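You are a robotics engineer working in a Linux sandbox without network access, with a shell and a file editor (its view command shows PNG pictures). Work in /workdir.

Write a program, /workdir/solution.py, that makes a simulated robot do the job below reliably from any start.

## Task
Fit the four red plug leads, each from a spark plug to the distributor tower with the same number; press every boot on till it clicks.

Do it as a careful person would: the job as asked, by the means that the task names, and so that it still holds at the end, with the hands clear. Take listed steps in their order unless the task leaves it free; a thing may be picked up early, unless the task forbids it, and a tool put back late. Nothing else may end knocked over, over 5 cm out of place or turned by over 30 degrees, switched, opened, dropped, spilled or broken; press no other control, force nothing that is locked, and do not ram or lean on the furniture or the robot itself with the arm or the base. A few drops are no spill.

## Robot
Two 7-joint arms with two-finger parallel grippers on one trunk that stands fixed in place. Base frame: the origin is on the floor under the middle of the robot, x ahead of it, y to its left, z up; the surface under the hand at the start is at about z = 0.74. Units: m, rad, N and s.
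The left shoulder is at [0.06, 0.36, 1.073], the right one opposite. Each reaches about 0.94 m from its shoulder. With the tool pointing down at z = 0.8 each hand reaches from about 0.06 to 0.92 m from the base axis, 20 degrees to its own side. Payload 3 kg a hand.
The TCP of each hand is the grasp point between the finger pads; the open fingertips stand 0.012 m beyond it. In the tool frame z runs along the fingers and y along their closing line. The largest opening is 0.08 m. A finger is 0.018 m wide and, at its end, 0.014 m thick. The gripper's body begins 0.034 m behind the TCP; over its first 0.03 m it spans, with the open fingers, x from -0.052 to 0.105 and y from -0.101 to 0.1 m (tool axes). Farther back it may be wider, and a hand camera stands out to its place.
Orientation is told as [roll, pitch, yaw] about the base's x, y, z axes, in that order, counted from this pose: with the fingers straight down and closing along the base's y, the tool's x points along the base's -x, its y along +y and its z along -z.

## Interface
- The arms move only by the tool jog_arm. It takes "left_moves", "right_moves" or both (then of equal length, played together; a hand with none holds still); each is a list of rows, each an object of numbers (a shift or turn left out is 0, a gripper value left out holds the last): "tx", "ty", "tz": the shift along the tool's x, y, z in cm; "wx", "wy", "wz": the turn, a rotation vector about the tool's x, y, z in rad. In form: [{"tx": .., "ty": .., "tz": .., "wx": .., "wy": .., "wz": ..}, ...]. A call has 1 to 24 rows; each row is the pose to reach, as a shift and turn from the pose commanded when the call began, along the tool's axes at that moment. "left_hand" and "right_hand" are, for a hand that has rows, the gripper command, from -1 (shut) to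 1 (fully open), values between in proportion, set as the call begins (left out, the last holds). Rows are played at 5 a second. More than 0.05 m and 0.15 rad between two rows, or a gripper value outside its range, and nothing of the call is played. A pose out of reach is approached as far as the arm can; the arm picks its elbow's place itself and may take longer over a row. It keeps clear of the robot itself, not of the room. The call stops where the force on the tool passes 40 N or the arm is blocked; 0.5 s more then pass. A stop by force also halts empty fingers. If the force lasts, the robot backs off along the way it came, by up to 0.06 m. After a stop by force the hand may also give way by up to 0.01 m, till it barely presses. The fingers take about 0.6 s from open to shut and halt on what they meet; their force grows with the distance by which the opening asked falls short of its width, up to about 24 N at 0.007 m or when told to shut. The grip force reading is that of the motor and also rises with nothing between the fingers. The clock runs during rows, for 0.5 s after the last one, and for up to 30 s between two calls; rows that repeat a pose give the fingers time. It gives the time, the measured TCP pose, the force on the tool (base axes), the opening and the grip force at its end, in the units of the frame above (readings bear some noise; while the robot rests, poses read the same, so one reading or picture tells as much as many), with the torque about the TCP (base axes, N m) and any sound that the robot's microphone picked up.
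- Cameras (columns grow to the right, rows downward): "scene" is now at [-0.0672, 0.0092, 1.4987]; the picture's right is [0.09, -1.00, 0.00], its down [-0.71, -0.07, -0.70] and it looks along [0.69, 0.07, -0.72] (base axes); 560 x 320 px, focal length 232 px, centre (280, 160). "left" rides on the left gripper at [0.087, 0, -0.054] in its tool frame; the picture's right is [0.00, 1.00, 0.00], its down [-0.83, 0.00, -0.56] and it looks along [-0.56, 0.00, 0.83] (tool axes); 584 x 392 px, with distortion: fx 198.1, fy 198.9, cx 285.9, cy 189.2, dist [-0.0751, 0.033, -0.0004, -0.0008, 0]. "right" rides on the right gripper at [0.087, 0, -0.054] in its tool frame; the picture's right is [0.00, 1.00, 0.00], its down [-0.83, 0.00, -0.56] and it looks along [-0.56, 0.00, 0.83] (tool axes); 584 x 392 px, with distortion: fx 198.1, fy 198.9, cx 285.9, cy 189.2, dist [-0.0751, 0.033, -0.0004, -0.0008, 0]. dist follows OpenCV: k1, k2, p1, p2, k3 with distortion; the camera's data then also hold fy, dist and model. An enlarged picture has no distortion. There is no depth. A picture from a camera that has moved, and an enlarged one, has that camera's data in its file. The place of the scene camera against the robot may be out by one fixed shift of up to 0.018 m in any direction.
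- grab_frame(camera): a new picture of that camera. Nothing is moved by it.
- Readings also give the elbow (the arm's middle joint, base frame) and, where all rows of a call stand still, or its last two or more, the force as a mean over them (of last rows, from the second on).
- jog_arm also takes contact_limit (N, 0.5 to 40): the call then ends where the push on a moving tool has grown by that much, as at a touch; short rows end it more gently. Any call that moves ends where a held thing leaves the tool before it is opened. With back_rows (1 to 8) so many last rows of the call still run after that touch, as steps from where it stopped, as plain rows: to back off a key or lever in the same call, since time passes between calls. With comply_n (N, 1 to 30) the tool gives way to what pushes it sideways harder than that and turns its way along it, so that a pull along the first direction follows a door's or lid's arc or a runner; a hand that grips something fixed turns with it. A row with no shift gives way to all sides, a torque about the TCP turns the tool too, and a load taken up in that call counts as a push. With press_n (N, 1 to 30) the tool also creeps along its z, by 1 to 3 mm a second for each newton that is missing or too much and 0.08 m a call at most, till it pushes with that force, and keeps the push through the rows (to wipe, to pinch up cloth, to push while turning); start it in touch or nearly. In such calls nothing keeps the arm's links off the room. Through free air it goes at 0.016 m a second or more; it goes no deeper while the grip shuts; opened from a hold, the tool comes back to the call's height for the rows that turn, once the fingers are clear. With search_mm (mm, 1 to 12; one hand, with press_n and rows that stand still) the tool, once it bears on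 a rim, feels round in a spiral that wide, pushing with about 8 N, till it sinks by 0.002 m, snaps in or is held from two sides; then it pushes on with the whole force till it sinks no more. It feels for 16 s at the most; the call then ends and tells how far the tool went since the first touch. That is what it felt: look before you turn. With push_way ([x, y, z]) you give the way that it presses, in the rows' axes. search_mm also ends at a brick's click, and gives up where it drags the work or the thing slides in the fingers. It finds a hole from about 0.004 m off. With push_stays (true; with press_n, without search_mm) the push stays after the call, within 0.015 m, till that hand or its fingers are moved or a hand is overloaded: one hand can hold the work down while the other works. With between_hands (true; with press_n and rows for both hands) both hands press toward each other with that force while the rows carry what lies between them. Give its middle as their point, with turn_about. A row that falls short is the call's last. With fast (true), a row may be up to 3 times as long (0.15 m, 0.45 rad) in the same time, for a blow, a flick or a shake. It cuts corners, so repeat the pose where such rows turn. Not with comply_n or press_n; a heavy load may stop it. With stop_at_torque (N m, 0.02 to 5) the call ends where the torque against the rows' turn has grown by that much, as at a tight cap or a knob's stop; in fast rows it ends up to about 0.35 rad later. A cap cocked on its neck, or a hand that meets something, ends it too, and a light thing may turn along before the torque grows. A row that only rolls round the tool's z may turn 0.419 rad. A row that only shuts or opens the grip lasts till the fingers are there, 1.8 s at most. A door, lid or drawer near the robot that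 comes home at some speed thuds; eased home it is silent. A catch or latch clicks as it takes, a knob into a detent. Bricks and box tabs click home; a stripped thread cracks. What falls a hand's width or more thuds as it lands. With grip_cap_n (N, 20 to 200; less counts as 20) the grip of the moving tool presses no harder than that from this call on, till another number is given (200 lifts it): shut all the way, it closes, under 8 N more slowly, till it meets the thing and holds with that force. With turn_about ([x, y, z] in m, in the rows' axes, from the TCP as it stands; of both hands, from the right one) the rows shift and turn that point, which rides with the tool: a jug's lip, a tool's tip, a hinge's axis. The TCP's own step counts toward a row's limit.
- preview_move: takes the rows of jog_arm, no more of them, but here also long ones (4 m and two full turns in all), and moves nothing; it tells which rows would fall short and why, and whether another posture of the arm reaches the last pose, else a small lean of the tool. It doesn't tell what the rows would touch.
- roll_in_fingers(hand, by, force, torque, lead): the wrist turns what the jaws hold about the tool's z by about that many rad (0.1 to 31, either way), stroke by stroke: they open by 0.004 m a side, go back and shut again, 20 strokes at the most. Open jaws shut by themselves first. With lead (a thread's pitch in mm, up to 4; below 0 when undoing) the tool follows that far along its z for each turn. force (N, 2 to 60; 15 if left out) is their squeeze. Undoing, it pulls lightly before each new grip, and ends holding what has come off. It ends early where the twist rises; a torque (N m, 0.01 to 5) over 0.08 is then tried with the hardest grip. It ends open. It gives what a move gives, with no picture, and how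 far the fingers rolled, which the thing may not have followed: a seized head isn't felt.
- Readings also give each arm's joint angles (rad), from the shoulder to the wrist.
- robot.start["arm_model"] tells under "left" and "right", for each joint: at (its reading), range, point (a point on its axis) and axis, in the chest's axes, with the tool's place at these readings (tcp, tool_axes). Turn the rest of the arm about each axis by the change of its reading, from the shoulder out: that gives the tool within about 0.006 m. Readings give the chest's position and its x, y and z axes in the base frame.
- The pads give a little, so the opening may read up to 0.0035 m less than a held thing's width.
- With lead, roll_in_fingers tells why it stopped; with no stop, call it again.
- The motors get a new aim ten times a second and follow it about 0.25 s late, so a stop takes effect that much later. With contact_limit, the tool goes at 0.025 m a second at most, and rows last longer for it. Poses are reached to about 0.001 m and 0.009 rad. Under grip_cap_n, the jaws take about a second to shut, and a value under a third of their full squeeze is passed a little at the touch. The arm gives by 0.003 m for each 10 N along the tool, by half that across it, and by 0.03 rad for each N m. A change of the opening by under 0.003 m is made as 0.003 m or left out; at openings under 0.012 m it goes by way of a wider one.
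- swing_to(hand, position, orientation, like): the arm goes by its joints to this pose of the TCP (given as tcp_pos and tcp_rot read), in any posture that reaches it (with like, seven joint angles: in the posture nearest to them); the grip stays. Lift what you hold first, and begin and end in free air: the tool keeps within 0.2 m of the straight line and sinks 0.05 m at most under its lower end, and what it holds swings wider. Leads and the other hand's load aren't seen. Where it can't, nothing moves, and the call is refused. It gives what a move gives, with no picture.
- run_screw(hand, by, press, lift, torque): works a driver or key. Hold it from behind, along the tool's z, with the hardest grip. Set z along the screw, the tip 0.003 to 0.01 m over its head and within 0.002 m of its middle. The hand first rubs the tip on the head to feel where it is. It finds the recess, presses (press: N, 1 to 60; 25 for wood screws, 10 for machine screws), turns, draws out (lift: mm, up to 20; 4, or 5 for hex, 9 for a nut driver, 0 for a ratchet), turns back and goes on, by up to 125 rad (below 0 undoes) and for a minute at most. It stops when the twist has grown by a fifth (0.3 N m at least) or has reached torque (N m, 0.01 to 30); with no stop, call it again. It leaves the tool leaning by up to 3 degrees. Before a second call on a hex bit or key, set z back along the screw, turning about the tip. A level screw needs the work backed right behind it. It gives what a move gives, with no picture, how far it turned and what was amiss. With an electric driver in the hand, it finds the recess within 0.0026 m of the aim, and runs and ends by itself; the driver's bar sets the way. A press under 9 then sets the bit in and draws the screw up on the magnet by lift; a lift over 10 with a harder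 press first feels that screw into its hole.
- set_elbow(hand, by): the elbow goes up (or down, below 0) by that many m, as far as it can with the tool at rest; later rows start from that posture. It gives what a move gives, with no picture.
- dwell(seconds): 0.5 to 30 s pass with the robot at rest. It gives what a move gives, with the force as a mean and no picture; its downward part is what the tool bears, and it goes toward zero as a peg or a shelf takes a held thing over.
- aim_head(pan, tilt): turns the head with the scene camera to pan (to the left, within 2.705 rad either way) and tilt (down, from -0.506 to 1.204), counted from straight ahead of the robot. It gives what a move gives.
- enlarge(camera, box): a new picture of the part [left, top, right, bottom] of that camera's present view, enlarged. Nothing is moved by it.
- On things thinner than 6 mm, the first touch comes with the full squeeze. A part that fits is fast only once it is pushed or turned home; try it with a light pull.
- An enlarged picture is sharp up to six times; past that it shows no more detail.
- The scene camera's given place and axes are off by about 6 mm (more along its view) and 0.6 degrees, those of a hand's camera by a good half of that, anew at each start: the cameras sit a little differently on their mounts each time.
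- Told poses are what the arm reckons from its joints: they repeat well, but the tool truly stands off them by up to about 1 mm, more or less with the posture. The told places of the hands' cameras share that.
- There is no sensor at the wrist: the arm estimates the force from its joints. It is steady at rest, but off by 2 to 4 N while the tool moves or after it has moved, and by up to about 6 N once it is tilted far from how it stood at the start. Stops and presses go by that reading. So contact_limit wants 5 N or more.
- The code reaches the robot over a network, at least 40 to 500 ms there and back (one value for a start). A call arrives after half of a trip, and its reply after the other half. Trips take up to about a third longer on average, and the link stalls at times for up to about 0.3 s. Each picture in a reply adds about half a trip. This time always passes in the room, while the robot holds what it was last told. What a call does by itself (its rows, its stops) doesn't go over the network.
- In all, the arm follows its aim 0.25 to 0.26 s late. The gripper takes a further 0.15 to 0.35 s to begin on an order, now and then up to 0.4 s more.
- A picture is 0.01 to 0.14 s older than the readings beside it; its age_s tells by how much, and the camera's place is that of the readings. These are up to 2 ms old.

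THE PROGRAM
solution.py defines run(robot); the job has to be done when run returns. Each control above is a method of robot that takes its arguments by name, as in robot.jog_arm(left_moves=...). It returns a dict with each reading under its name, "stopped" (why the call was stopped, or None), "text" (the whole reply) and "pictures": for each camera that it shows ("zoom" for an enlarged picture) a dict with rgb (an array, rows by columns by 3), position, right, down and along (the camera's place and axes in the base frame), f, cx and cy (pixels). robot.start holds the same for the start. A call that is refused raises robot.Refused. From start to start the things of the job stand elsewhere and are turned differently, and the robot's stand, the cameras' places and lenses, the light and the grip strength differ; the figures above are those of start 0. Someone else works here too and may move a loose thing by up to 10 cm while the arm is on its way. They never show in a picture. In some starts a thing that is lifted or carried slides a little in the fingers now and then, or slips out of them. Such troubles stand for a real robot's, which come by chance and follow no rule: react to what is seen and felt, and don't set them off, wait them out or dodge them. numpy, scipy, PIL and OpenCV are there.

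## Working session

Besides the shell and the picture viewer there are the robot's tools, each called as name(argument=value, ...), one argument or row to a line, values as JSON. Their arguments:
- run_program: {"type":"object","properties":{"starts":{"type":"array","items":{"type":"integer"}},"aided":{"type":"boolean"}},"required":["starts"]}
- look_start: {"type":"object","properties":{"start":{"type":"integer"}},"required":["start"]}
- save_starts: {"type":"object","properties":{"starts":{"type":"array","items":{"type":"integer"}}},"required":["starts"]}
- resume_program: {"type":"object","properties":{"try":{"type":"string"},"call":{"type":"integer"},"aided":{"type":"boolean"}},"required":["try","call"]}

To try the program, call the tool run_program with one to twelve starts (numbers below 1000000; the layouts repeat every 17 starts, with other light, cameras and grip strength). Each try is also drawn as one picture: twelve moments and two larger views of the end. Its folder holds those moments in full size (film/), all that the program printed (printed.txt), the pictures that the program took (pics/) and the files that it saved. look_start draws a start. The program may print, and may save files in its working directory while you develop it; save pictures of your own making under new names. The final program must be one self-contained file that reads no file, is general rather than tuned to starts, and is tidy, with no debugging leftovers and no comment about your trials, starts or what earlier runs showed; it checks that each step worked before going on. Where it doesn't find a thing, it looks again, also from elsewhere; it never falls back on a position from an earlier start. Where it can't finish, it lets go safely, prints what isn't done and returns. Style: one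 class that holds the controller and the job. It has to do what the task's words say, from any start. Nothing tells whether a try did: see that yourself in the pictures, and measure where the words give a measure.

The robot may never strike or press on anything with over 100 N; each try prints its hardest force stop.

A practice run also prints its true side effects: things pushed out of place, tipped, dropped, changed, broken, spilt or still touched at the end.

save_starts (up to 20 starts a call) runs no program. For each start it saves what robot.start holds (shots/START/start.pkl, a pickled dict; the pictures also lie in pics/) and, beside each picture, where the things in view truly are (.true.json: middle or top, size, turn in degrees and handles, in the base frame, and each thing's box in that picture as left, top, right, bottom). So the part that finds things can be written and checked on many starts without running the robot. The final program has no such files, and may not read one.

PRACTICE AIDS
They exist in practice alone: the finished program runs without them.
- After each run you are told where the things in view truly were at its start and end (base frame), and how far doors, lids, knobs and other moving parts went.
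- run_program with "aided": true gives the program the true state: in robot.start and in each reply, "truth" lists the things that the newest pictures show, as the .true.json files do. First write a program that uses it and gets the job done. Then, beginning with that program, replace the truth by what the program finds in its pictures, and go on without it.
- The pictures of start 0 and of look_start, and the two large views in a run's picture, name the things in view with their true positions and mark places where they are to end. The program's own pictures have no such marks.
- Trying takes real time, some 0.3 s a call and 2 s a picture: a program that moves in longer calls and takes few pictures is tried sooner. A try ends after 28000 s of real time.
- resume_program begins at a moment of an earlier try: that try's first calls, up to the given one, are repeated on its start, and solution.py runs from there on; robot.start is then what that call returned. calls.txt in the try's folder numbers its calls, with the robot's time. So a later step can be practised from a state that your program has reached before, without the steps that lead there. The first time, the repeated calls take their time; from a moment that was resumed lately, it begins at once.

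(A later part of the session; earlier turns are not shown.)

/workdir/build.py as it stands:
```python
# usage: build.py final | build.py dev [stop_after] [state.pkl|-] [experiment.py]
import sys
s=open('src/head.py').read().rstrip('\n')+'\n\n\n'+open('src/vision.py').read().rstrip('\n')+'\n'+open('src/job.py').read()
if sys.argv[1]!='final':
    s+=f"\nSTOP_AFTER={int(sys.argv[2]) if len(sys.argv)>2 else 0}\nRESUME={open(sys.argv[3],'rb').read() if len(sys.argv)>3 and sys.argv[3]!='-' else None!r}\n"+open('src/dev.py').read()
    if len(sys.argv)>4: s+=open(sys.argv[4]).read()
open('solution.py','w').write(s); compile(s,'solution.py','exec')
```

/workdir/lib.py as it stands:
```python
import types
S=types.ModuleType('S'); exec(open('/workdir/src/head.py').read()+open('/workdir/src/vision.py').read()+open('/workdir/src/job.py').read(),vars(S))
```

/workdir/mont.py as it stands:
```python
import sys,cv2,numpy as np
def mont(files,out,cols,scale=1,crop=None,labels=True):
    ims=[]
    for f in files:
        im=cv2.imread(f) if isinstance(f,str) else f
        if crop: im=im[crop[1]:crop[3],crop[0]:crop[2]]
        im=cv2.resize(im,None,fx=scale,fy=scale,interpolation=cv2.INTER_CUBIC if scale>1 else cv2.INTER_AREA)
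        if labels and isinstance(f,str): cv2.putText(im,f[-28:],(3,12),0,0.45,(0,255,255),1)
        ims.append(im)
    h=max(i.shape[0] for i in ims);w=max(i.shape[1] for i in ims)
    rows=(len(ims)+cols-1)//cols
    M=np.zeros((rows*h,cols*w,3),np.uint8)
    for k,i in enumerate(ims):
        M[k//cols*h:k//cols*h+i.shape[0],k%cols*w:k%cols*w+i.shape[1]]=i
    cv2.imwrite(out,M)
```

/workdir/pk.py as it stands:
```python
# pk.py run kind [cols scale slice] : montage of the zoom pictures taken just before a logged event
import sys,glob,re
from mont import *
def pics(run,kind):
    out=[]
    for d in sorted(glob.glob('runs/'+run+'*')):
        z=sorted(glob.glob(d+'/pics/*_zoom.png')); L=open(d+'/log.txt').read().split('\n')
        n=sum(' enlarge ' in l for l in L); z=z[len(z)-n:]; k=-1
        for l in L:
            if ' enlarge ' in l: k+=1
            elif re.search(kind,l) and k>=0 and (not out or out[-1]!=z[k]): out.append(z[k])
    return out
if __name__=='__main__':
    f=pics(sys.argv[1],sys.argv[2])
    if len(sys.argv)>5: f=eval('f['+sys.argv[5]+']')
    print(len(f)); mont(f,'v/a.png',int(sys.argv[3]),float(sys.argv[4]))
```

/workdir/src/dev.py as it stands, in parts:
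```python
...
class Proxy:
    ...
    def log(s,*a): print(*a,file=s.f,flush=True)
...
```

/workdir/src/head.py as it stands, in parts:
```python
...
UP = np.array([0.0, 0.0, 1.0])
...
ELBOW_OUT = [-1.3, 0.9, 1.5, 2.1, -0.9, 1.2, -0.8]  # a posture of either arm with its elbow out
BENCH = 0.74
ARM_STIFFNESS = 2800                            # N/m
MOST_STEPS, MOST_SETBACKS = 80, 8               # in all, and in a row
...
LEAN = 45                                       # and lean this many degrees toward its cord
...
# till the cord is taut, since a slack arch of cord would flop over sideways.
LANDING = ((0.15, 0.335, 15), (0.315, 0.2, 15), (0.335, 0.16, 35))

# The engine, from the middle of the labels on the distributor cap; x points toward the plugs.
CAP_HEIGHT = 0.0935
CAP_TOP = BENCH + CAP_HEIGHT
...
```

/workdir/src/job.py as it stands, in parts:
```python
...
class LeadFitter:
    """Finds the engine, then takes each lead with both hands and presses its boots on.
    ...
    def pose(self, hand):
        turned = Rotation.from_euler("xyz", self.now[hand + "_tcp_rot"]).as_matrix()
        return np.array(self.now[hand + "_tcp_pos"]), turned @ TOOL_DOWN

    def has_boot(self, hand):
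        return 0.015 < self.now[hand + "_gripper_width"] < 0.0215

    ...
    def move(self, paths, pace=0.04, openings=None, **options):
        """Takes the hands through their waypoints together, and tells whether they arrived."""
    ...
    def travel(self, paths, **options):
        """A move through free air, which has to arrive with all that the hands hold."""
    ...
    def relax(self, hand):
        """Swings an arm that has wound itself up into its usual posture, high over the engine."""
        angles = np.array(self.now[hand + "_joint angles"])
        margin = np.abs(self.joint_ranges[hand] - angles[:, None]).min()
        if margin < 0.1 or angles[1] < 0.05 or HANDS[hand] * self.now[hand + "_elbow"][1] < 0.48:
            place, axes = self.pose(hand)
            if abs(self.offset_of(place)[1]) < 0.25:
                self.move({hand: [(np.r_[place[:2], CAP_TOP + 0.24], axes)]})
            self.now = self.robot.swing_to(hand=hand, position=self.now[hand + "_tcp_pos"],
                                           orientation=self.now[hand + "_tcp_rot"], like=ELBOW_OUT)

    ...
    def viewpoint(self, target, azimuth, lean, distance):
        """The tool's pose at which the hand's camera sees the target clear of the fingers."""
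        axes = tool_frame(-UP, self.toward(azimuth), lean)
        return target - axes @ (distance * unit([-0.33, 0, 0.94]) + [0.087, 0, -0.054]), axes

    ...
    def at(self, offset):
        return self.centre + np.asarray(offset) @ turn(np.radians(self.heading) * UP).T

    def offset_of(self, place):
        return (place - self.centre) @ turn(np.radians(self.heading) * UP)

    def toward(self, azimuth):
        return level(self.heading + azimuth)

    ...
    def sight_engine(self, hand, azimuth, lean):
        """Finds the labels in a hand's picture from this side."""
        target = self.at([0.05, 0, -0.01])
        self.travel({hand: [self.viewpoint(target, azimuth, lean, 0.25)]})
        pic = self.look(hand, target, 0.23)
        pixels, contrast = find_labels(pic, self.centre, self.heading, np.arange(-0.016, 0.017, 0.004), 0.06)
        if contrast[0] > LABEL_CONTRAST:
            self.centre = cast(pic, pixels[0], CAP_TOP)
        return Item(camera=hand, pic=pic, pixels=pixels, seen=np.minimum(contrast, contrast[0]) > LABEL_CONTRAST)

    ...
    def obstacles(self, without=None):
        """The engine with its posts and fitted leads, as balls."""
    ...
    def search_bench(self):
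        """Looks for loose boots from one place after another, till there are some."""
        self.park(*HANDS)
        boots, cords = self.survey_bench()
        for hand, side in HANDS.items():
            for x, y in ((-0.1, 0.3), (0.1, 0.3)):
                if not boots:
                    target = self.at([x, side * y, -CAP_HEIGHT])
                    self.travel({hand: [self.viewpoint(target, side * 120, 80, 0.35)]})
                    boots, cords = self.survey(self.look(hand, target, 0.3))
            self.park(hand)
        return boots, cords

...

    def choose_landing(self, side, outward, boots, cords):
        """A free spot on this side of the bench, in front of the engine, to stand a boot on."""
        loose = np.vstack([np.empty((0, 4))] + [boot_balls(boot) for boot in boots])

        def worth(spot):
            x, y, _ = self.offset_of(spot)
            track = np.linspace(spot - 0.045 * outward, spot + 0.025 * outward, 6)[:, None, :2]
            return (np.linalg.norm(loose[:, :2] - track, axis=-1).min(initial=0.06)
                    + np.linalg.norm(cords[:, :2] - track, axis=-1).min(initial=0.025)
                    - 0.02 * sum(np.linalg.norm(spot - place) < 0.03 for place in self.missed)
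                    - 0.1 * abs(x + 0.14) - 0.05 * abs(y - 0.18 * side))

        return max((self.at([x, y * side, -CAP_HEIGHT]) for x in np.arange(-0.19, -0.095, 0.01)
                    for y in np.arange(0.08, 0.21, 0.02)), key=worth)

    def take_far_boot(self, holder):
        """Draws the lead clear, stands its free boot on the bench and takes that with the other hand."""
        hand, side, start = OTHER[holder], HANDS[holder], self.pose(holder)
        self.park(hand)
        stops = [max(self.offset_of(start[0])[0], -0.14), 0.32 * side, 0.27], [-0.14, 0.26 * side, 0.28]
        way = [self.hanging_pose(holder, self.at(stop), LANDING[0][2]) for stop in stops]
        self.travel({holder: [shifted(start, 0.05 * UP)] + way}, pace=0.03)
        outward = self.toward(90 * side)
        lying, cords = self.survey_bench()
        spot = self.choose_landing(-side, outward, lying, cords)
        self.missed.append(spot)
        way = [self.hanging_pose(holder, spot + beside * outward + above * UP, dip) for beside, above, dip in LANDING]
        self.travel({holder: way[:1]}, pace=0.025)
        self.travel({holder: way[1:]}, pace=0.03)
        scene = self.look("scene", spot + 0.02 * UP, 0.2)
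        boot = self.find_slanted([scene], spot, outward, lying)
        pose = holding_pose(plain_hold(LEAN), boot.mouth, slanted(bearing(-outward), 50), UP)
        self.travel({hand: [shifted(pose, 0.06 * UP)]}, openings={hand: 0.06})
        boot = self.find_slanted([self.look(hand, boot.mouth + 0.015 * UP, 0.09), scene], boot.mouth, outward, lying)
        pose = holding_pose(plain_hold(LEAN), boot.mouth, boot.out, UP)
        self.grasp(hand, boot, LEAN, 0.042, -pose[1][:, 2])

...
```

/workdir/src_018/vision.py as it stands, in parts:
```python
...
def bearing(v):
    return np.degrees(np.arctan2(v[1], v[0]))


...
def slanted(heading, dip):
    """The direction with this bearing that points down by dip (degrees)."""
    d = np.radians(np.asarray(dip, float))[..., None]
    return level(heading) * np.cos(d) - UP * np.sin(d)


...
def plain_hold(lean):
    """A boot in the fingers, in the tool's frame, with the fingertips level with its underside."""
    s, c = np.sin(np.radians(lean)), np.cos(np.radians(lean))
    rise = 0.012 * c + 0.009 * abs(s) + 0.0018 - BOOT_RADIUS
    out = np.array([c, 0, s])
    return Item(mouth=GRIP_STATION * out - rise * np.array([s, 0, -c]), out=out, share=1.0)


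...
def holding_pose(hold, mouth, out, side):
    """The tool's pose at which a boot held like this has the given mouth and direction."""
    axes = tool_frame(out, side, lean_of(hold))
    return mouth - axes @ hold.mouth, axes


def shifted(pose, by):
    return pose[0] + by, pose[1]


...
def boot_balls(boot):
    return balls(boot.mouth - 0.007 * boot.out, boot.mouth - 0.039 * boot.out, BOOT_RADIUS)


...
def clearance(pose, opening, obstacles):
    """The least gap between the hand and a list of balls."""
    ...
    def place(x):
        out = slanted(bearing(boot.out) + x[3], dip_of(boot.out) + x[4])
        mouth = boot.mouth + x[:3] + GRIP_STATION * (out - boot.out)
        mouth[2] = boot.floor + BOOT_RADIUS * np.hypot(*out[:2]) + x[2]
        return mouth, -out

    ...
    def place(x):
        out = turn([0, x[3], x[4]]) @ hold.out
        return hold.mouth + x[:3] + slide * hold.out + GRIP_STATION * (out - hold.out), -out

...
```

View /workdir/v/a.png

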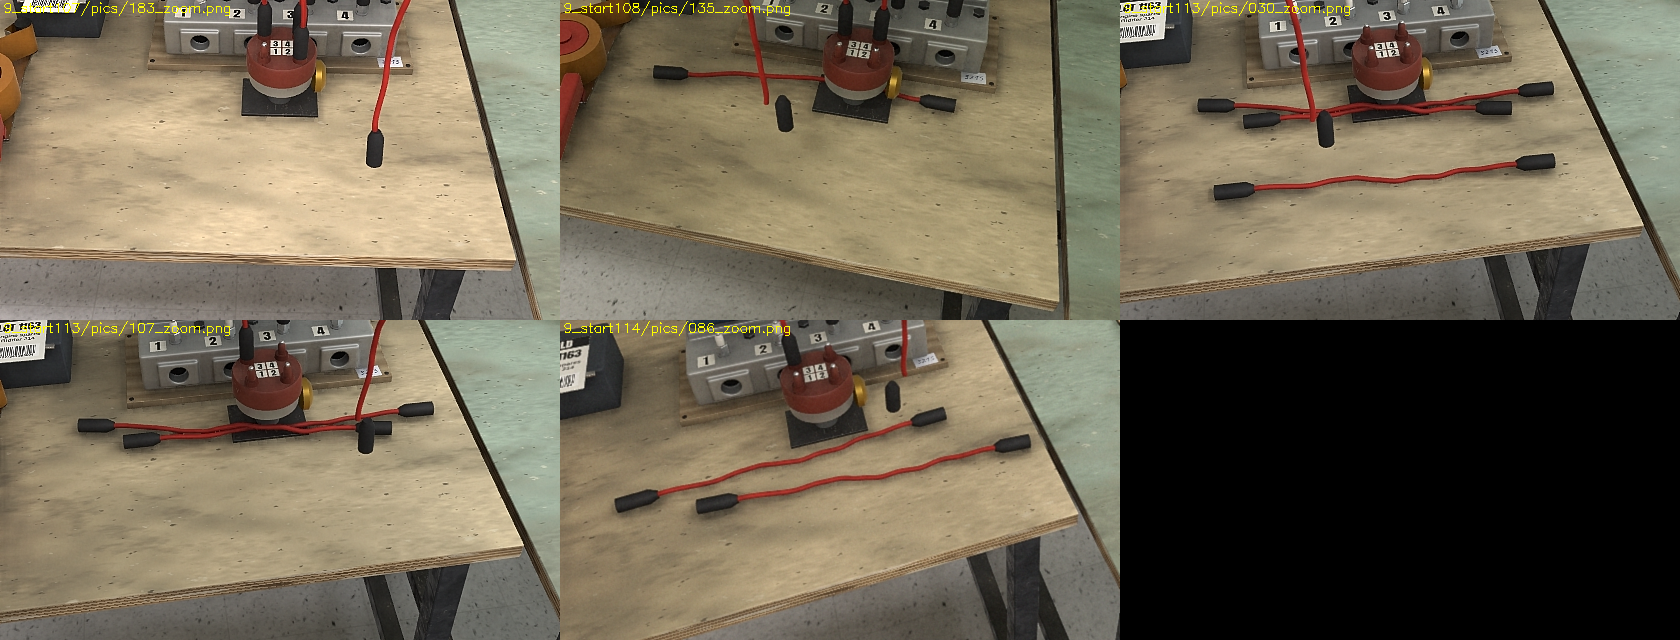

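```bash
cd /workdir
python3 - <<'EOF'
h=open('src/head.py').read()
h=h.replace("BENCH = 0.74\n","SHOULDER = np.array([0.06, 0.36])               # of the left arm, seen from above\nBENCH = 0.74\n")
h=h.replace("LANDING = ((0.15, 0.335, 15), (0.315, 0.2, 15), (0.335, 0.16, 35))\n","LANDING = ((0.15, 0.335, 15), (0.315, 0.2, 15), (0.335, 0.16, 35))\nLANDING_REACH = 0.78                            # from the holding arm's shoulder to the spot\n")
open('src/head.py','w').write(h)
j=open('src/job.py').read()
def rep(a,b):
    global j
    assert j.count(a)==1,(j.count(a),a)
    j=j.replace(a,b)
a=j.index("    def choose_landing"); b=j.index("    def take_far_boot")
j=j[:a]+'''    def choose_landing(self, side, boots, cords):
        """A free spot in front of the engine, across from the hand on this side, to stand a boot on."""
        outward, engine = self.toward(90 * side), self.obstacles()
        loose = np.vstack([np.empty((0, 4))] + [boot_balls(boot) for boot in boots])

        def worth(spot):
            x, y, _ = self.offset_of(spot)
            track = np.linspace(spot - 0.045 * outward, spot + 0.025 * outward, 6)[:, None, :2]
            return (np.linalg.norm(loose[:, :2] - track, axis=-1).min(initial=0.06)
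                    + np.linalg.norm(cords[:, :2] - track, axis=-1).min(initial=0.025)
                    + 2 * min(0.04, clearance(catching_pose(spot, outward), 0.06, engine))
                    - 5 * max(0, np.linalg.norm(spot[:2] - SHOULDER * [1, side]) - LANDING_REACH)
                    - 0.02 * sum(np.linalg.norm(spot - place) < 0.03 for place in self.missed)
                    - 0.1 * abs(x + 0.14) - 0.05 * abs(y + 0.18 * side))

        return max((self.at([x, -y * side, -CAP_HEIGHT]) for x in np.arange(-0.19, -0.095, 0.01)
                    for y in np.arange(0.02, 0.21, 0.02)), key=worth)

'''+j[b:]
rep("self.choose_landing(-side, outward, lying, cords)","self.choose_landing(side, lying, cords)")
rep('''        self.travel({holder: way[1:]}, pace=0.03)
''','''        self.now = self.robot.dwell(seconds=4)  # for the lead to stop swinging
        self.travel({holder: way[1:]}, pace=0.03)
''')
rep('''        pose = holding_pose(plain_hold(LEAN), boot.mouth, slanted(bearing(-outward), 50), UP)
        self.travel({hand: [shifted(pose, 0.06 * UP)]}, openings={hand: 0.06})
''','''        self.travel({hand: [shifted(catching_pose(boot.mouth, outward), 0.06 * UP)]}, openings={hand: 0.06})
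''')
rep("self.travel({hand: [self.viewpoint(target, azimuth, lean, 0.25)]})","self.move({hand: [self.viewpoint(target, azimuth, lean, 0.25)]})")
rep("self.travel({hand: [self.viewpoint(target, side * 120, 80, 0.35)]})","self.move({hand: [self.viewpoint(target, side * 120, 80, 0.35)]})")
rep("np.r_[place[:2], CAP_TOP + 0.24]","np.r_[place[:2], max(place[2], CAP_TOP + 0.24)]")
open('src/job.py','w').write(j)
v=open('src/vision.py').read()
v=v.replace('''def shifted(pose, by):''','''def catching_pose(mouth, outward):
    """The tool's pose over a boot that stands on its rim with its cord rising in this direction."""
    return holding_pose(plain_hold(LEAN), mouth, slanted(bearing(-outward), 50), UP)


def shifted(pose, by):''')
open('src/vision.py','w').write(v)
EOF
cat lib.py; cat > t_land.py <<'EOF'
from lib import S
import numpy as np,time
j=S.LeadFitter.__new__(S.LeadFitter); j.heading=0.; j.pairs={3:(2,4),4:(3,5),2:(1,7),1:(0,6)}; j.missed=[]
for seated in ({}, dict.fromkeys([2,4,3,5,1,7])):
  j.seated=seated
  for D in ([.71,-.12],[.71,-.02],[.66,.08],[.66,-.07]):
    j.centre=np.r_[D,S.CAP_TOP]
    for side in (1,-1):
        t=time.time(); j.missed=[]; o=[]
        for k in range(4):
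            s=j.choose_landing(side,[],np.empty((0,4))); j.missed.append(s); o.append(np.round(j.offset_of(s)[:2],2).tolist())
        print(D,side,o,round((time.time()-t)/4,2))
EOF
python3 t_land.py
```

```text
import types
S=types.ModuleType('S'); exec(open('/workdir/src/head.py').read()+open('/workdir/src/vision.py').read()+open('/workdir/src/job.py').read(),vars(S))
[0.71, -0.12] 1 [[-0.16, -0.12], [-0.19, -0.14], [-0.17, -0.08], [-0.19, -0.04]] 0.09
[0.71, -0.12] -1 [[-0.14, 0.18], [-0.14, 0.14], [-0.17, 0.18], [-0.11, 0.18]] 0.09
[0.71, -0.02] 1 [[-0.14, -0.18], [-0.14, -0.14], [-0.17, -0.18], [-0.11, -0.18]] 0.09
[0.71, -0.02] -1 [[-0.14, 0.18], [-0.14, 0.14], [-0.17, 0.18], [-0.11, 0.18]] 0.08
[0.66, 0.08] 1 [[-0.14, -0.18], [-0.14, -0.14], [-0.11, -0.18], [-0.18, -0.18]] 0.09
[0.66, 0.08] -1 [[-0.14, 0.18], [-0.14, 0.14], [-0.18, 0.18], [-0.11, 0.16]] 0.09
[0.66, -0.07] 1 [[-0.14, -0.18], [-0.14, -0.14], [-0.18, -0.18], [-0.11, -0.16]] 0.1
[0.66, -0.07] -1 [[-0.14, 0.18], [-0.14, 0.14], [-0.11, 0.18], [-0.18, 0.18]] 0.09
[0.71, -0.12] 1 [[-0.16, -0.12], [-0.19, -0.14], [-0.17, -0.08], [-0.19, -0.04]] 0.11
[0.71, -0.12] -1 [[-0.14, 0.18], [-0.14, 0.14], [-0.17, 0.18], [-0.11, 0.18]] 0.1
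[0.71, -0.02] 1 [[-0.14, -0.18], [-0.14, -0.14], [-0.17, -0.18], [-0.11, -0.18]] 0.1
[0.71, -0.02] -1 [[-0.14, 0.18], [-0.14, 0.14], [-0.17, 0.18], [-0.11, 0.18]] 0.1
[0.66, 0.08] 1 [[-0.14, -0.18], [-0.14, -0.14], [-0.11, -0.18], [-0.18, -0.18]] 0.1
[0.66, 0.08] -1 [[-0.14, 0.18], [-0.14, 0.14], [-0.18, 0.18], [-0.11, 0.16]] 0.1
[0.66, -0.07] 1 [[-0.14, -0.18], [-0.14, -0.14], [-0.18, -0.18], [-0.11, -0.16]] 0.1
[0.66, -0.07] -1 [[-0.14, 0.18], [-0.14, 0.14], [-0.11, 0.18], [-0.18, 0.18]] 0.1
```

```bash
cd /workdir && cat > exp/inject.py <<'EOF'

# test only: the fingers are opened and shut again at random moments while they carry a boot
_jog=LeadFitter.jog
def jog(self,paths,openings=None,**o):
    if not hasattr(self,'rng'): self.rng=np.random.default_rng(int(abs(self.robot.start['pictures']['scene']['rgb'].astype(int).sum()))); self.left=3
    for hand in list(self.holds):
        if hand in paths and len(paths[hand])>3 and not o and self.left and self.has_boot(hand) and self.rng.random()<0.07:
            self.left-=1
            import inspect
            self.robot.log('  @@ drop',hand,[f.function for f in inspect.stack()[1:5]],np.round(self.offset_of(self.pose(hand)[0]),3),'seated',list(self.seated))
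            _jog(self,{hand:[self.pose(hand)]*3},{hand:0.05}); _jog(self,{hand:[self.pose(hand)]*2},{hand:0})
            self.now['stopped']='injected slip'
            return
    _jog(self,paths,openings,**o)
LeadFitter.jog=jog
EOF
python3 build.py dev 0 - exp/inject.py
```

```text
(no output)
```

run_program(
  starts=[115,116,117,118,119,120],
)

```text
start 115: the program ran to its end; ended at 422 s after 250 calls; force stops 0; side effects: none; picture: runs/030_start115/film.png
truly, at the start (base frame, m): plug lead middle [0.516, -0.025, 0.745]; lead boot middle [0.497, 0.161, 0.749], turned 6.0 degrees; lead boot middle [0.535, -0.212, 0.749], turned -175.0 degrees; plug lead middle [0.57, 0.01, 0.745]; lead boot middle [0.566, 0.197, 0.749], turned 2.0 degrees; lead boot middle [0.574, -0.177, 0.749], turned -180.0 degrees; plug lead middle [0.697, -0.027, 0.749]; lead boot middle [0.713, 0.158, 0.75], turned -176.0 degrees; lead boot middle [0.713, -0.213, 0.75], turned -12.0 degrees; plug lead middle [0.657, 0.007, 0.745]; lead boot middle [0.657, 0.194, 0.749], turned 0.0 degrees; lead boot middle [0.656, -0.181, 0.749], turned 179.0 degrees; red tape gun middle [0.652, 0.374, 0.769], turned 10.0 degrees; sold label middle [0.858, 0.31, 0.815], turned -90.0 degrees; caliper pad middle [0.617, -0.545, 0.78], turned -90.0 degrees
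truly, at the end (base frame, m): plug lead middle [0.774, -0.032, 0.959]; lead boot middle [0.734, 0.003, 0.863], turned -75.0 degrees; lead boot middle [0.813, -0.058, 0.856], turned -36.0 degrees; plug lead middle [0.774, -0.086, 0.958]; lead boot middle [0.734, -0.043, 0.863], turned 3.0 degrees; lead boot middle [0.813, -0.134, 0.856], turned -100.0 degrees; plug lead middle [0.746, 0.052, 0.956]; lead boot middle [0.813, 0.094, 0.857], turned 167.0 degrees; lead boot middle [0.688, 0.003, 0.863], turned -76.0 degrees; plug lead middle [0.747, -0.004, 0.956]; lead boot middle [0.813, 0.018, 0.856], turned -110.0 degrees; lead boot middle [0.688, -0.043, 0.863], turned -47.0 degrees; red tape gun middle [0.652, 0.334, 0.769], turned 28.0 degrees; sold label middle [0.858, 0.31, 0.815], turned -90.0 degrees; caliper pad middle [0.665, -0.545, 0.78], turned -90.0 degrees; caliper pad middle [0.617, -0.545, 0.78], turned -90.0 degrees
truly, parts that move: shipping carton right wall turns from 90 (shut) to 0 (open) degrees: 2 at the start, 2 to 2 on the way, 2 at the end; shipping carton right bottom flap turns from 90 (shut) to 0 (open) degrees: -0 at the start, -0 to -0 on the way, -0 at the end
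Setback: a boot has slipped from the fingers.
Setback: the free boot of the lead does not stand as it should.
Setback: a boot has slipped from the fingers.
All four leads are fitted.

start 116: the program ran to its end; ended at 495 s after 296 calls; force stops 0; side effects: none; picture: runs/030_start116/film.png
truly, at the start (base frame, m): plug lead middle [0.462, -0.027, 0.745]; lead boot middle [0.461, 0.16, 0.749], turned 1.0 degrees; lead boot middle [0.464, -0.214, 0.749], turned 180.0 degrees; plug lead middle [0.508, -0.023, 0.745]; lead boot middle [0.499, 0.164, 0.749], turned 3.0 degrees; lead boot middle [0.516, -0.21, 0.749], turned -178.0 degrees; plug lead middle [0.553, -0.054, 0.745]; lead boot middle [0.549, 0.133, 0.749], turned 2.0 degrees; lead boot middle [0.557, -0.241, 0.749], turned -180.0 degrees; plug lead middle [0.606, -0.024, 0.745]; lead boot middle [0.654, 0.155, 0.749], turned -21.0 degrees; lead boot middle [0.593, -0.21, 0.749], turned -177.0 degrees; red tape gun middle [0.602, 0.324, 0.769], turned 10.0 degrees; sold label middle [0.808, 0.26, 0.815], turned -90.0 degrees; label feeder middle [0.834, 0.26, 0.777], turned -90.0 degrees
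truly, at the end (base frame, m): plug lead middle [0.725, -0.076, 0.958]; lead boot middle [0.684, -0.046, 0.863], turned -61.0 degrees; lead boot middle [0.763, -0.108, 0.856], turned -112.0 degrees; plug lead middle [0.726, -0.136, 0.958]; lead boot middle [0.684, -0.093, 0.864], turned 13.0 degrees; lead boot middle [0.763, -0.184, 0.856], turned -104.0 degrees; plug lead middle [0.701, -0.059, 0.958]; lead boot middle [0.763, -0.032, 0.857], turned -102.0 degrees; lead boot middle [0.638, -0.093, 0.864], turned -85.0 degrees; plug lead middle [0.706, -0.002, 0.955]; lead boot middle [0.763, 0.044, 0.856], turned -68.0 degrees; lead boot middle [0.638, -0.047, 0.864], turned 163.0 degrees; red tape gun middle [0.602, 0.324, 0.769], turned 10.0 degrees; sold label middle [0.808, 0.26, 0.815], turned -90.0 degrees; caliper pad middle [0.615, -0.595, 0.78], turned -90.0 degrees; caliper pad middle [0.567, -0.595, 0.78], turned -90.0 degrees
truly, parts that move: shipping carton right wall turns from 90 (shut) to 0 (open) degrees: 2 at the start, 2 to 2 on the way, 2 at the end; shipping carton right top flap turns from 90 (shut) to 0 (open) degrees: -0 at the start, -0 to -0 on the way, -0 at the end
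Setback: the free boot of the lead does not stand as it should.
Setback: a boot has slipped from the fingers.
Setback: a boot has slipped from the fingers.
Setback: a boot has slipped from the fingers.
All four leads are fitted.

start 117: the program ran to its end; ended at 468 s after 239 calls; force stops 0; side effects: none; picture: runs/030_start117/film.png
truly, at the start (base frame, m): plug lead middle [0.459, -0.005, 0.745]; lead boot middle [0.433, 0.18, 0.749], turned 8.0 degrees; lead boot middle [0.484, -0.191, 0.749], turned -173.0 degrees; plug lead middle [0.528, 0.101, 0.745]; lead boot middle [0.528, 0.288, 0.749], turned 2.0 degrees; lead boot middle [0.508, -0.084, 0.749], turned 170.0 degrees; plug lead middle [0.533, 0.124, 0.752]; lead boot middle [0.549, 0.31, 0.749], turned -12.0 degrees; lead boot middle [0.544, -0.062, 0.75], turned -171.0 degrees; plug lead middle [0.566, 0.054, 0.747]; lead boot middle [0.662, 0.212, 0.75], turned -47.0 degrees; lead boot middle [0.522, -0.124, 0.751], turned -172.0 degrees; red tape gun middle [0.602, 0.424, 0.769], turned 10.0 degrees; sold label middle [0.808, 0.36, 0.815], turned -90.0 degrees; caliper pad middle [0.567, -0.495, 0.78], turned -90.0 degrees
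truly, at the end (base frame, m): plug lead middle [0.724, 0.019, 0.959]; lead boot middle [0.684, 0.053, 0.863], turned -77.0 degrees; lead boot middle [0.763, -0.008, 0.856], turned -114.0 degrees; plug lead middle [0.704, 0.041, 0.957]; lead boot middle [0.763, 0.068, 0.856], turned -73.0 degrees; lead boot middle [0.638, 0.007, 0.863], turned -122.0 degrees; plug lead middle [0.697, 0.102, 0.955]; lead boot middle [0.763, 0.144, 0.857], turned 109.0 degrees; lead boot middle [0.638, 0.053, 0.863], turned -31.0 degrees; plug lead middle [0.725, -0.041, 0.957]; lead boot middle [0.684, 0.007, 0.863], turned 165.0 degrees; lead boot middle [0.763, -0.084, 0.856], turned 104.0 degrees; red tape gun middle [0.602, 0.424, 0.769], turned 10.0 degrees; sold label middle [0.808, 0.36, 0.815], turned -90.0 degrees; caliper pad middle [0.615, -0.495, 0.78], turned -90.0 degrees; caliper pad middle [0.567, -0.495, 0.78], turned -90.0 degrees
truly, parts that move: shipping carton right wall turns from 90 (shut) to 0 (open) degrees: 2 at the start, 2 to 2 on the way, 2 at the end; shipping carton right bottom flap turns from 90 (shut) to 0 (open) degrees: -0 at the start, -0 to -0 on the way, -0 at the end
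Setback: injected slip.
Setback: injected slip.
Setback: a boot has slipped from the fingers.
All four leads are fitted.

start 118: the program ran to its end; ended at 493 s after 250 calls; force stops 0; side effects: none; picture: runs/030_start118/film.png
truly, at the start (base frame, m): plug lead middle [0.491, -0.034, 0.745]; lead boot middle [0.495, 0.153, 0.749], turned -1.0 degrees; lead boot middle [0.486, -0.221, 0.749], turned 178.0 degrees; plug lead middle [0.544, -0.059, 0.745]; lead boot middle [0.559, 0.127, 0.749], turned -4.0 degrees; lead boot middle [0.529, -0.246, 0.749], turned 175.0 degrees; plug lead middle [0.59, 0.007, 0.745]; lead boot middle [0.573, 0.194, 0.749], turned 6.0 degrees; lead boot middle [0.606, -0.179, 0.749], turned -176.0 degrees; plug lead middle [0.641, -0.025, 0.745]; lead boot middle [0.633, 0.162, 0.749], turned 3.0 degrees; lead boot middle [0.649, -0.212, 0.749], turned -178.0 degrees; red tape gun middle [0.652, 0.374, 0.769], turned 10.0 degrees; caliper pad middle [0.617, -0.545, 0.78], turned -90.0 degrees; sold label middle [0.858, 0.31, 0.815], turned -90.0 degrees; caliper pad middle [0.665, -0.545, 0.78], turned -90.0 degrees
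truly, at the end (base frame, m): plug lead middle [0.772, -0.033, 0.959]; lead boot middle [0.734, 0.004, 0.863], turned -100.0 degrees; lead boot middle [0.813, -0.058, 0.856], turned -105.0 degrees; plug lead middle [0.775, -0.085, 0.958]; lead boot middle [0.734, -0.043, 0.863], turned 20.0 degrees; lead boot middle [0.813, -0.134, 0.857], turned -108.0 degrees; plug lead middle [0.754, -0.012, 0.957]; lead boot middle [0.813, 0.018, 0.857], turned -71.0 degrees; lead boot middle [0.688, -0.043, 0.863], turned -123.0 degrees; plug lead middle [0.757, 0.047, 0.955]; lead boot middle [0.813, 0.094, 0.856], turned -64.0 degrees; lead boot middle [0.688, 0.003, 0.864], turned 160.0 degrees; red tape gun middle [0.652, 0.374, 0.769], turned 10.0 degrees; sold label middle [0.858, 0.31, 0.815], turned -90.0 degrees; caliper pad middle [0.665, -0.545, 0.78], turned -90.0 degrees; caliper pad middle [0.617, -0.545, 0.78], turned -90.0 degrees
truly, parts that move: shipping carton right wall turns from 90 (shut) to 0 (open) degrees: 2 at the start, 2 to 2 on the way, 2 at the end; shipping carton right bottom flap turns from 90 (shut) to 0 (open) degrees: -0 at the start, -0 to -0 on the way, -0 at the end; shipping carton right top flap turns from 90 (shut) to 0 (open) degrees: -0 at the start, -0 to -0 on the way, -0 at the end
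Setback: a boot has slipped from the fingers.
Setback: the free boot of the lead does not stand as it should.
Setback: the free boot of the lead does not stand as it should.
Setback: the free boot of the lead does not stand as it should.
Setback: the free boot of the lead does not stand as it should.
All four leads are fitted.

start 119: the program ran to its end; ended at 508 s after 248 calls; force stops 0; side effects: none; picture: runs/030_start119/film.png
truly, at the start (base frame, m): plug lead middle [0.461, 0.014, 0.745]; lead boot middle [0.436, 0.199, 0.749], turned 8.0 degrees; lead boot middle [0.486, -0.172, 0.749], turned -173.0 degrees; plug lead middle [0.619, 0.106, 0.745]; lead boot middle [0.62, 0.293, 0.749], turned 2.0 degrees; lead boot middle [0.619, -0.081, 0.749], turned 179.0 degrees; plug lead middle [0.547, 0.013, 0.745]; lead boot middle [0.549, 0.2, 0.749], turned 0.0 degrees; lead boot middle [0.544, -0.174, 0.749], turned 178.0 degrees; plug lead middle [0.637, 0.014, 0.749]; lead boot middle [0.633, 0.201, 0.75], turned -169.0 degrees; lead boot middle [0.642, -0.174, 0.749], turned 1.0 degrees; sold label middle [0.808, 0.36, 0.815], turned -90.0 degrees; red tape gun middle [0.602, 0.424, 0.769], turned 10.0 degrees; label feeder middle [0.834, 0.36, 0.777], turned -90.0 degrees
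truly, at the end (base frame, m): plug lead middle [0.724, 0.02, 0.959]; lead boot middle [0.684, 0.054, 0.863], turned -83.0 degrees; lead boot middle [0.763, -0.008, 0.856], turned -108.0 degrees; plug lead middle [0.703, 0.041, 0.957]; lead boot middle [0.763, 0.068, 0.857], turned -75.0 degrees; lead boot middle [0.638, 0.007, 0.863], turned -107.0 degrees; plug lead middle [0.727, -0.034, 0.958]; lead boot middle [0.684, 0.007, 0.864], turned 6.0 degrees; lead boot middle [0.763, -0.084, 0.856], turned -111.0 degrees; plug lead middle [0.707, 0.097, 0.955]; lead boot middle [0.763, 0.144, 0.857], turned -60.0 degrees; lead boot middle [0.638, 0.053, 0.863], turned 148.0 degrees; red tape gun middle [0.602, 0.424, 0.769], turned 10.0 degrees; sold label middle [0.808, 0.36, 0.815], turned -90.0 degrees; caliper pad middle [0.615, -0.495, 0.78], turned -90.0 degrees; caliper pad middle [0.567, -0.495, 0.78], turned -90.0 degrees
truly, parts that move: shipping carton right wall turns from 90 (shut) to 0 (open) degrees: 2 at the start, 2 to 2 on the way, 2 at the end; shipping carton right top flap turns from 90 (shut) to 0 (open) degrees: -0 at the start, -0 to -0 on the way, -0 at the end
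Setback: injected slip.
Setback: the free boot of the lead does not stand as it should.
Setback: a boot has slipped from the fingers.
Setback: injected slip.
All four leads are fitted.

start 120: the program ran to its end; ended at 290 s after 128 calls; force stops 0; side effects: ht2 a on the floor; ht2 b on the floor; picture: runs/030_start120/film.png
truly, at the start (base frame, m): plug lead middle [0.501, -0.019, 0.745]; lead boot middle [0.52, 0.167, 0.749], turned -5.0 degrees; lead boot middle [0.482, -0.205, 0.749], turned 173.0 degrees; plug lead middle [0.614, 0.057, 0.745]; lead boot middle [0.643, 0.241, 0.749], turned -5.0 degrees; lead boot middle [0.582, -0.127, 0.749], turned 171.0 degrees; plug lead middle [0.603, -0.039, 0.748]; lead boot middle [0.573, 0.144, 0.749], turned 12.0 degrees; lead boot middle [0.602, -0.226, 0.749], turned 177.0 degrees; plug lead middle [0.667, 0.037, 0.745]; lead boot middle [0.726, 0.215, 0.749], turned -22.0 degrees; lead boot middle [0.627, -0.145, 0.749], turned 170.0 degrees; red tape gun middle [0.652, 0.374, 0.769], turned 10.0 degrees; caliper pad middle [0.617, -0.545, 0.78], turned -90.0 degrees; caliper pad middle [0.665, -0.545, 0.78], turned -90.0 degrees; pad shim middle [0.715, -0.545, 0.786], turned -90.0 degrees
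truly, at the end (base frame, m): plug lead middle [0.521, -0.25, 0.748]; lead boot middle [0.499, -0.064, 0.75], turned 4.0 degrees; lead boot middle [0.532, -0.437, 0.751], turned -172.0 degrees; plug lead middle [0.62, 0.079, 0.745]; lead boot middle [0.648, 0.263, 0.75], turned -6.0 degrees; lead boot middle [0.583, -0.105, 0.75], turned 167.0 degrees; plug lead middle [0.37, 0.136, 0.007]; lead boot middle [0.301, -0.038, 0.01], turned -23.0 degrees; lead boot middle [0.43, 0.313, 0.01], turned 161.0 degrees; plug lead middle [0.667, 0.037, 0.745]; lead boot middle [0.726, 0.215, 0.749], turned -22.0 degrees; lead boot middle [0.627, -0.145, 0.749], turned 170.0 degrees; red tape gun middle [0.661, 0.347, 0.769], turned 32.0 degrees; sold label middle [0.858, 0.31, 0.815], turned -90.0 degrees; caliper pad middle [0.665, -0.545, 0.78], turned -90.0 degrees; caliper pad middle [0.617, -0.545, 0.78], turned -90.0 degrees
truly, parts that move: shipping carton right wall turns from 90 (shut) to 0 (open) degrees: 2 at the start, 2 to 2 on the way, 2 at the end
Setback: a boot has slipped from the fingers.
Setback: the free boot of the lead does not stand as it should.
Setback: a boot has slipped from the fingers.
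Setback: injected slip.
Setback: a boot sits badly in the fingers.
Setback: the free boot of the lead does not stand as it should.
Setback: the free boot of the lead does not stand as it should.
Setback: the free boot of the lead does not stand as it should.
Setback: the free boot of the lead does not stand as it should.
Setback: the free boot of the lead does not stand as it should.
Setback: the free boot of the lead does not stand as it should.
Setback: the free boot of the lead does not stand as it should.
Setback: the free boot of the lead does not stand as it should.
Not fitted: leads [1, 2, 3, 4].
```

```bash
cd /workdir && for d in runs/030*; do echo $d; grep -E '@@|!! (take_boot|take_far_boot|fit_lead|pull_off|lay_down)|## (pull_off|fit_lead)|CRASH|Trace' $d/log.txt | cut -c1-170; done
```

```text
runs/030_start115
  @@ drop right ['move', 'push_home', 'w', 'press_on'] [ 0.1   -0.045  0.037] seated []
  ## fit_lead [2 4] -> None  cpu 2.5
  ## fit_lead [3 5] -> None  cpu 2.1
  @@ drop left ['move', 'travel', 'take_far_boot', 'w'] [-0.141  0.237  0.293] seated [2, 4, 3, 5]
  !! take_far_boot RuntimeError('a boot has slipped from the fingers')
  !! take_far_boot RuntimeError('the free boot of the lead does not stand as it should')
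  @@ drop left ['move', 'travel', 'fit_lead', 'w'] [-0.151  0.116  0.114] seated [2, 4, 3, 5]
  !! fit_lead RuntimeError('a boot has slipped from the fingers')
  ## fit_lead [1 7] -> None  cpu 1.9
  ## fit_lead [0 6] -> None  cpu 2.1
runs/030_start116
  !! take_far_boot RuntimeError('the free boot of the lead does not stand as it should')
  @@ drop left ['move', 'travel', 'fit_lead', 'w'] [-0.152  0.117  0.114] seated []
  !! fit_lead RuntimeError('a boot has slipped from the fingers')
  ## fit_lead [2 4] -> None  cpu 2.1
  ## fit_lead [3 5] -> None  cpu 1.9
  @@ drop right ['move', 'travel', 'press_on', 'w'] [-0.041 -0.091  0.089] seated [2, 4, 3, 5, 1]
  !! fit_lead RuntimeError('a boot has slipped from the fingers')
  ## pull_off [1] -> None  cpu 0.0
  ## fit_lead [1 7] -> None  cpu 2.2
  @@ drop left ['move', 'travel', 'take_far_boot', 'w'] [-0.151  0.158 -0.02 ] seated [2, 4, 3, 5, 1, 7]
  !! take_far_boot RuntimeError('a boot has slipped from the fingers')
  ## fit_lead [0 6] -> None  cpu 2.0
runs/030_start117
  ## fit_lead [2 4] -> None  cpu 1.9
  @@ drop left ['move', 'travel', 'lay_down', 'w'] [-0.193  0.157 -0.064] seated [2, 4]
  !! lay_down RuntimeError('injected slip')
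  @@ drop left ['move', 'travel', 'lay_down', 'w'] [-0.193  0.157 -0.064] seated [2, 4]
  !! lay_down RuntimeError('injected slip')
  ## fit_lead [3 5] -> None  cpu 2.0
  @@ drop left ['move', 'travel', 'take_far_boot', 'w'] [-0.181 -0.053  0.255] seated [2, 4, 3, 5]
  !! take_far_boot RuntimeError('a boot has slipped from the fingers')
  ## fit_lead [1 7] -> None  cpu 2.1
  ## fit_lead [0 6] -> None  cpu 2.2
runs/030_start118
  @@ drop left ['move', 'travel', 'fit_lead', 'w'] [-0.192  0.219  0.087] seated []
  !! fit_lead RuntimeError('a boot has slipped from the fingers')
  !! take_far_boot RuntimeError('the free boot of the lead does not stand as it should')
  ## fit_lead [2 4] -> None  cpu 2.2
  !! take_far_boot RuntimeError('the free boot of the lead does not stand as it should')
  ## fit_lead [3 5] -> None  cpu 1.8
  !! take_far_boot RuntimeError('the free boot of the lead does not stand as it should')
  ## fit_lead [1 7] -> None  cpu 2.2
  !! take_far_boot RuntimeError('the free boot of the lead does not stand as it should')
  ## fit_lead [0 6] -> None  cpu 2.0
runs/030_start119
  ## fit_lead [2 4] -> None  cpu 1.9
  @@ drop right ['move', 'travel', 'take_far_boot', 'w'] [-0.119 -0.203 -0.077] seated [2, 4]
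  !! take_far_boot RuntimeError('injected slip')
  !! take_far_boot RuntimeError('the free boot of the lead does not stand as it should')
  @@ drop right ['move', 'travel', 'take_far_boot', 'w'] [-0.141  0.013  0.253] seated [2, 4]
  !! take_far_boot RuntimeError('a boot has slipped from the fingers')
  ## fit_lead [3 5] -> None  cpu 2.0
  @@ drop left ['move', 'travel', 'take_far_boot', 'w'] [-0.041  0.263 -0.078] seated [2, 4, 3, 5]
  !! take_far_boot RuntimeError('injected slip')
  ## fit_lead [1 7] -> None  cpu 2.0
  ## fit_lead [0 6] -> None  cpu 2.1
runs/030_start120
  @@ drop right ['move', 'travel', 'take_far_boot', 'w'] [-0.14  -0.237  0.294] seated []
  !! take_far_boot RuntimeError('a boot has slipped from the fingers')
  !! take_far_boot RuntimeError('the free boot of the lead does not stand as it should')
  @@ drop left ['move', 'travel', 'take_far_boot', 'w'] [-0.139  0.239  0.292] seated []
  !! take_far_boot RuntimeError('a boot has slipped from the fingers')
  @@ drop right ['move', 'travel', 'press_on', 'w'] [ 0.08  -0.102  0.083] seated []
  !! fit_lead RuntimeError('injected slip')
  !! fit_lead RuntimeError('a boot sits badly in the fingers')
  !! take_far_boot RuntimeError('the free boot of the lead does not stand as it should')
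  !! take_far_boot RuntimeError('the free boot of the lead does not stand as it should')
  !! take_far_boot RuntimeError('the free boot of the lead does not stand as it should')
  !! take_far_boot RuntimeError('the free boot of the lead does not stand as it should')
  !! take_far_boot RuntimeError('the free boot of the lead does not stand as it should')
  !! take_far_boot RuntimeError('the free boot of the lead does not stand as it should')
  !! take_far_boot RuntimeError('the free boot of the lead does not stand as it should')
  !! take_far_boot RuntimeError('the free boot of the lead does not stand as it should')
```

```bash
cd /workdir && python3 pk.py 030_start120 '## survey|!! find_slanted|## measure_hold' 5 0.62
```

```text
28
```

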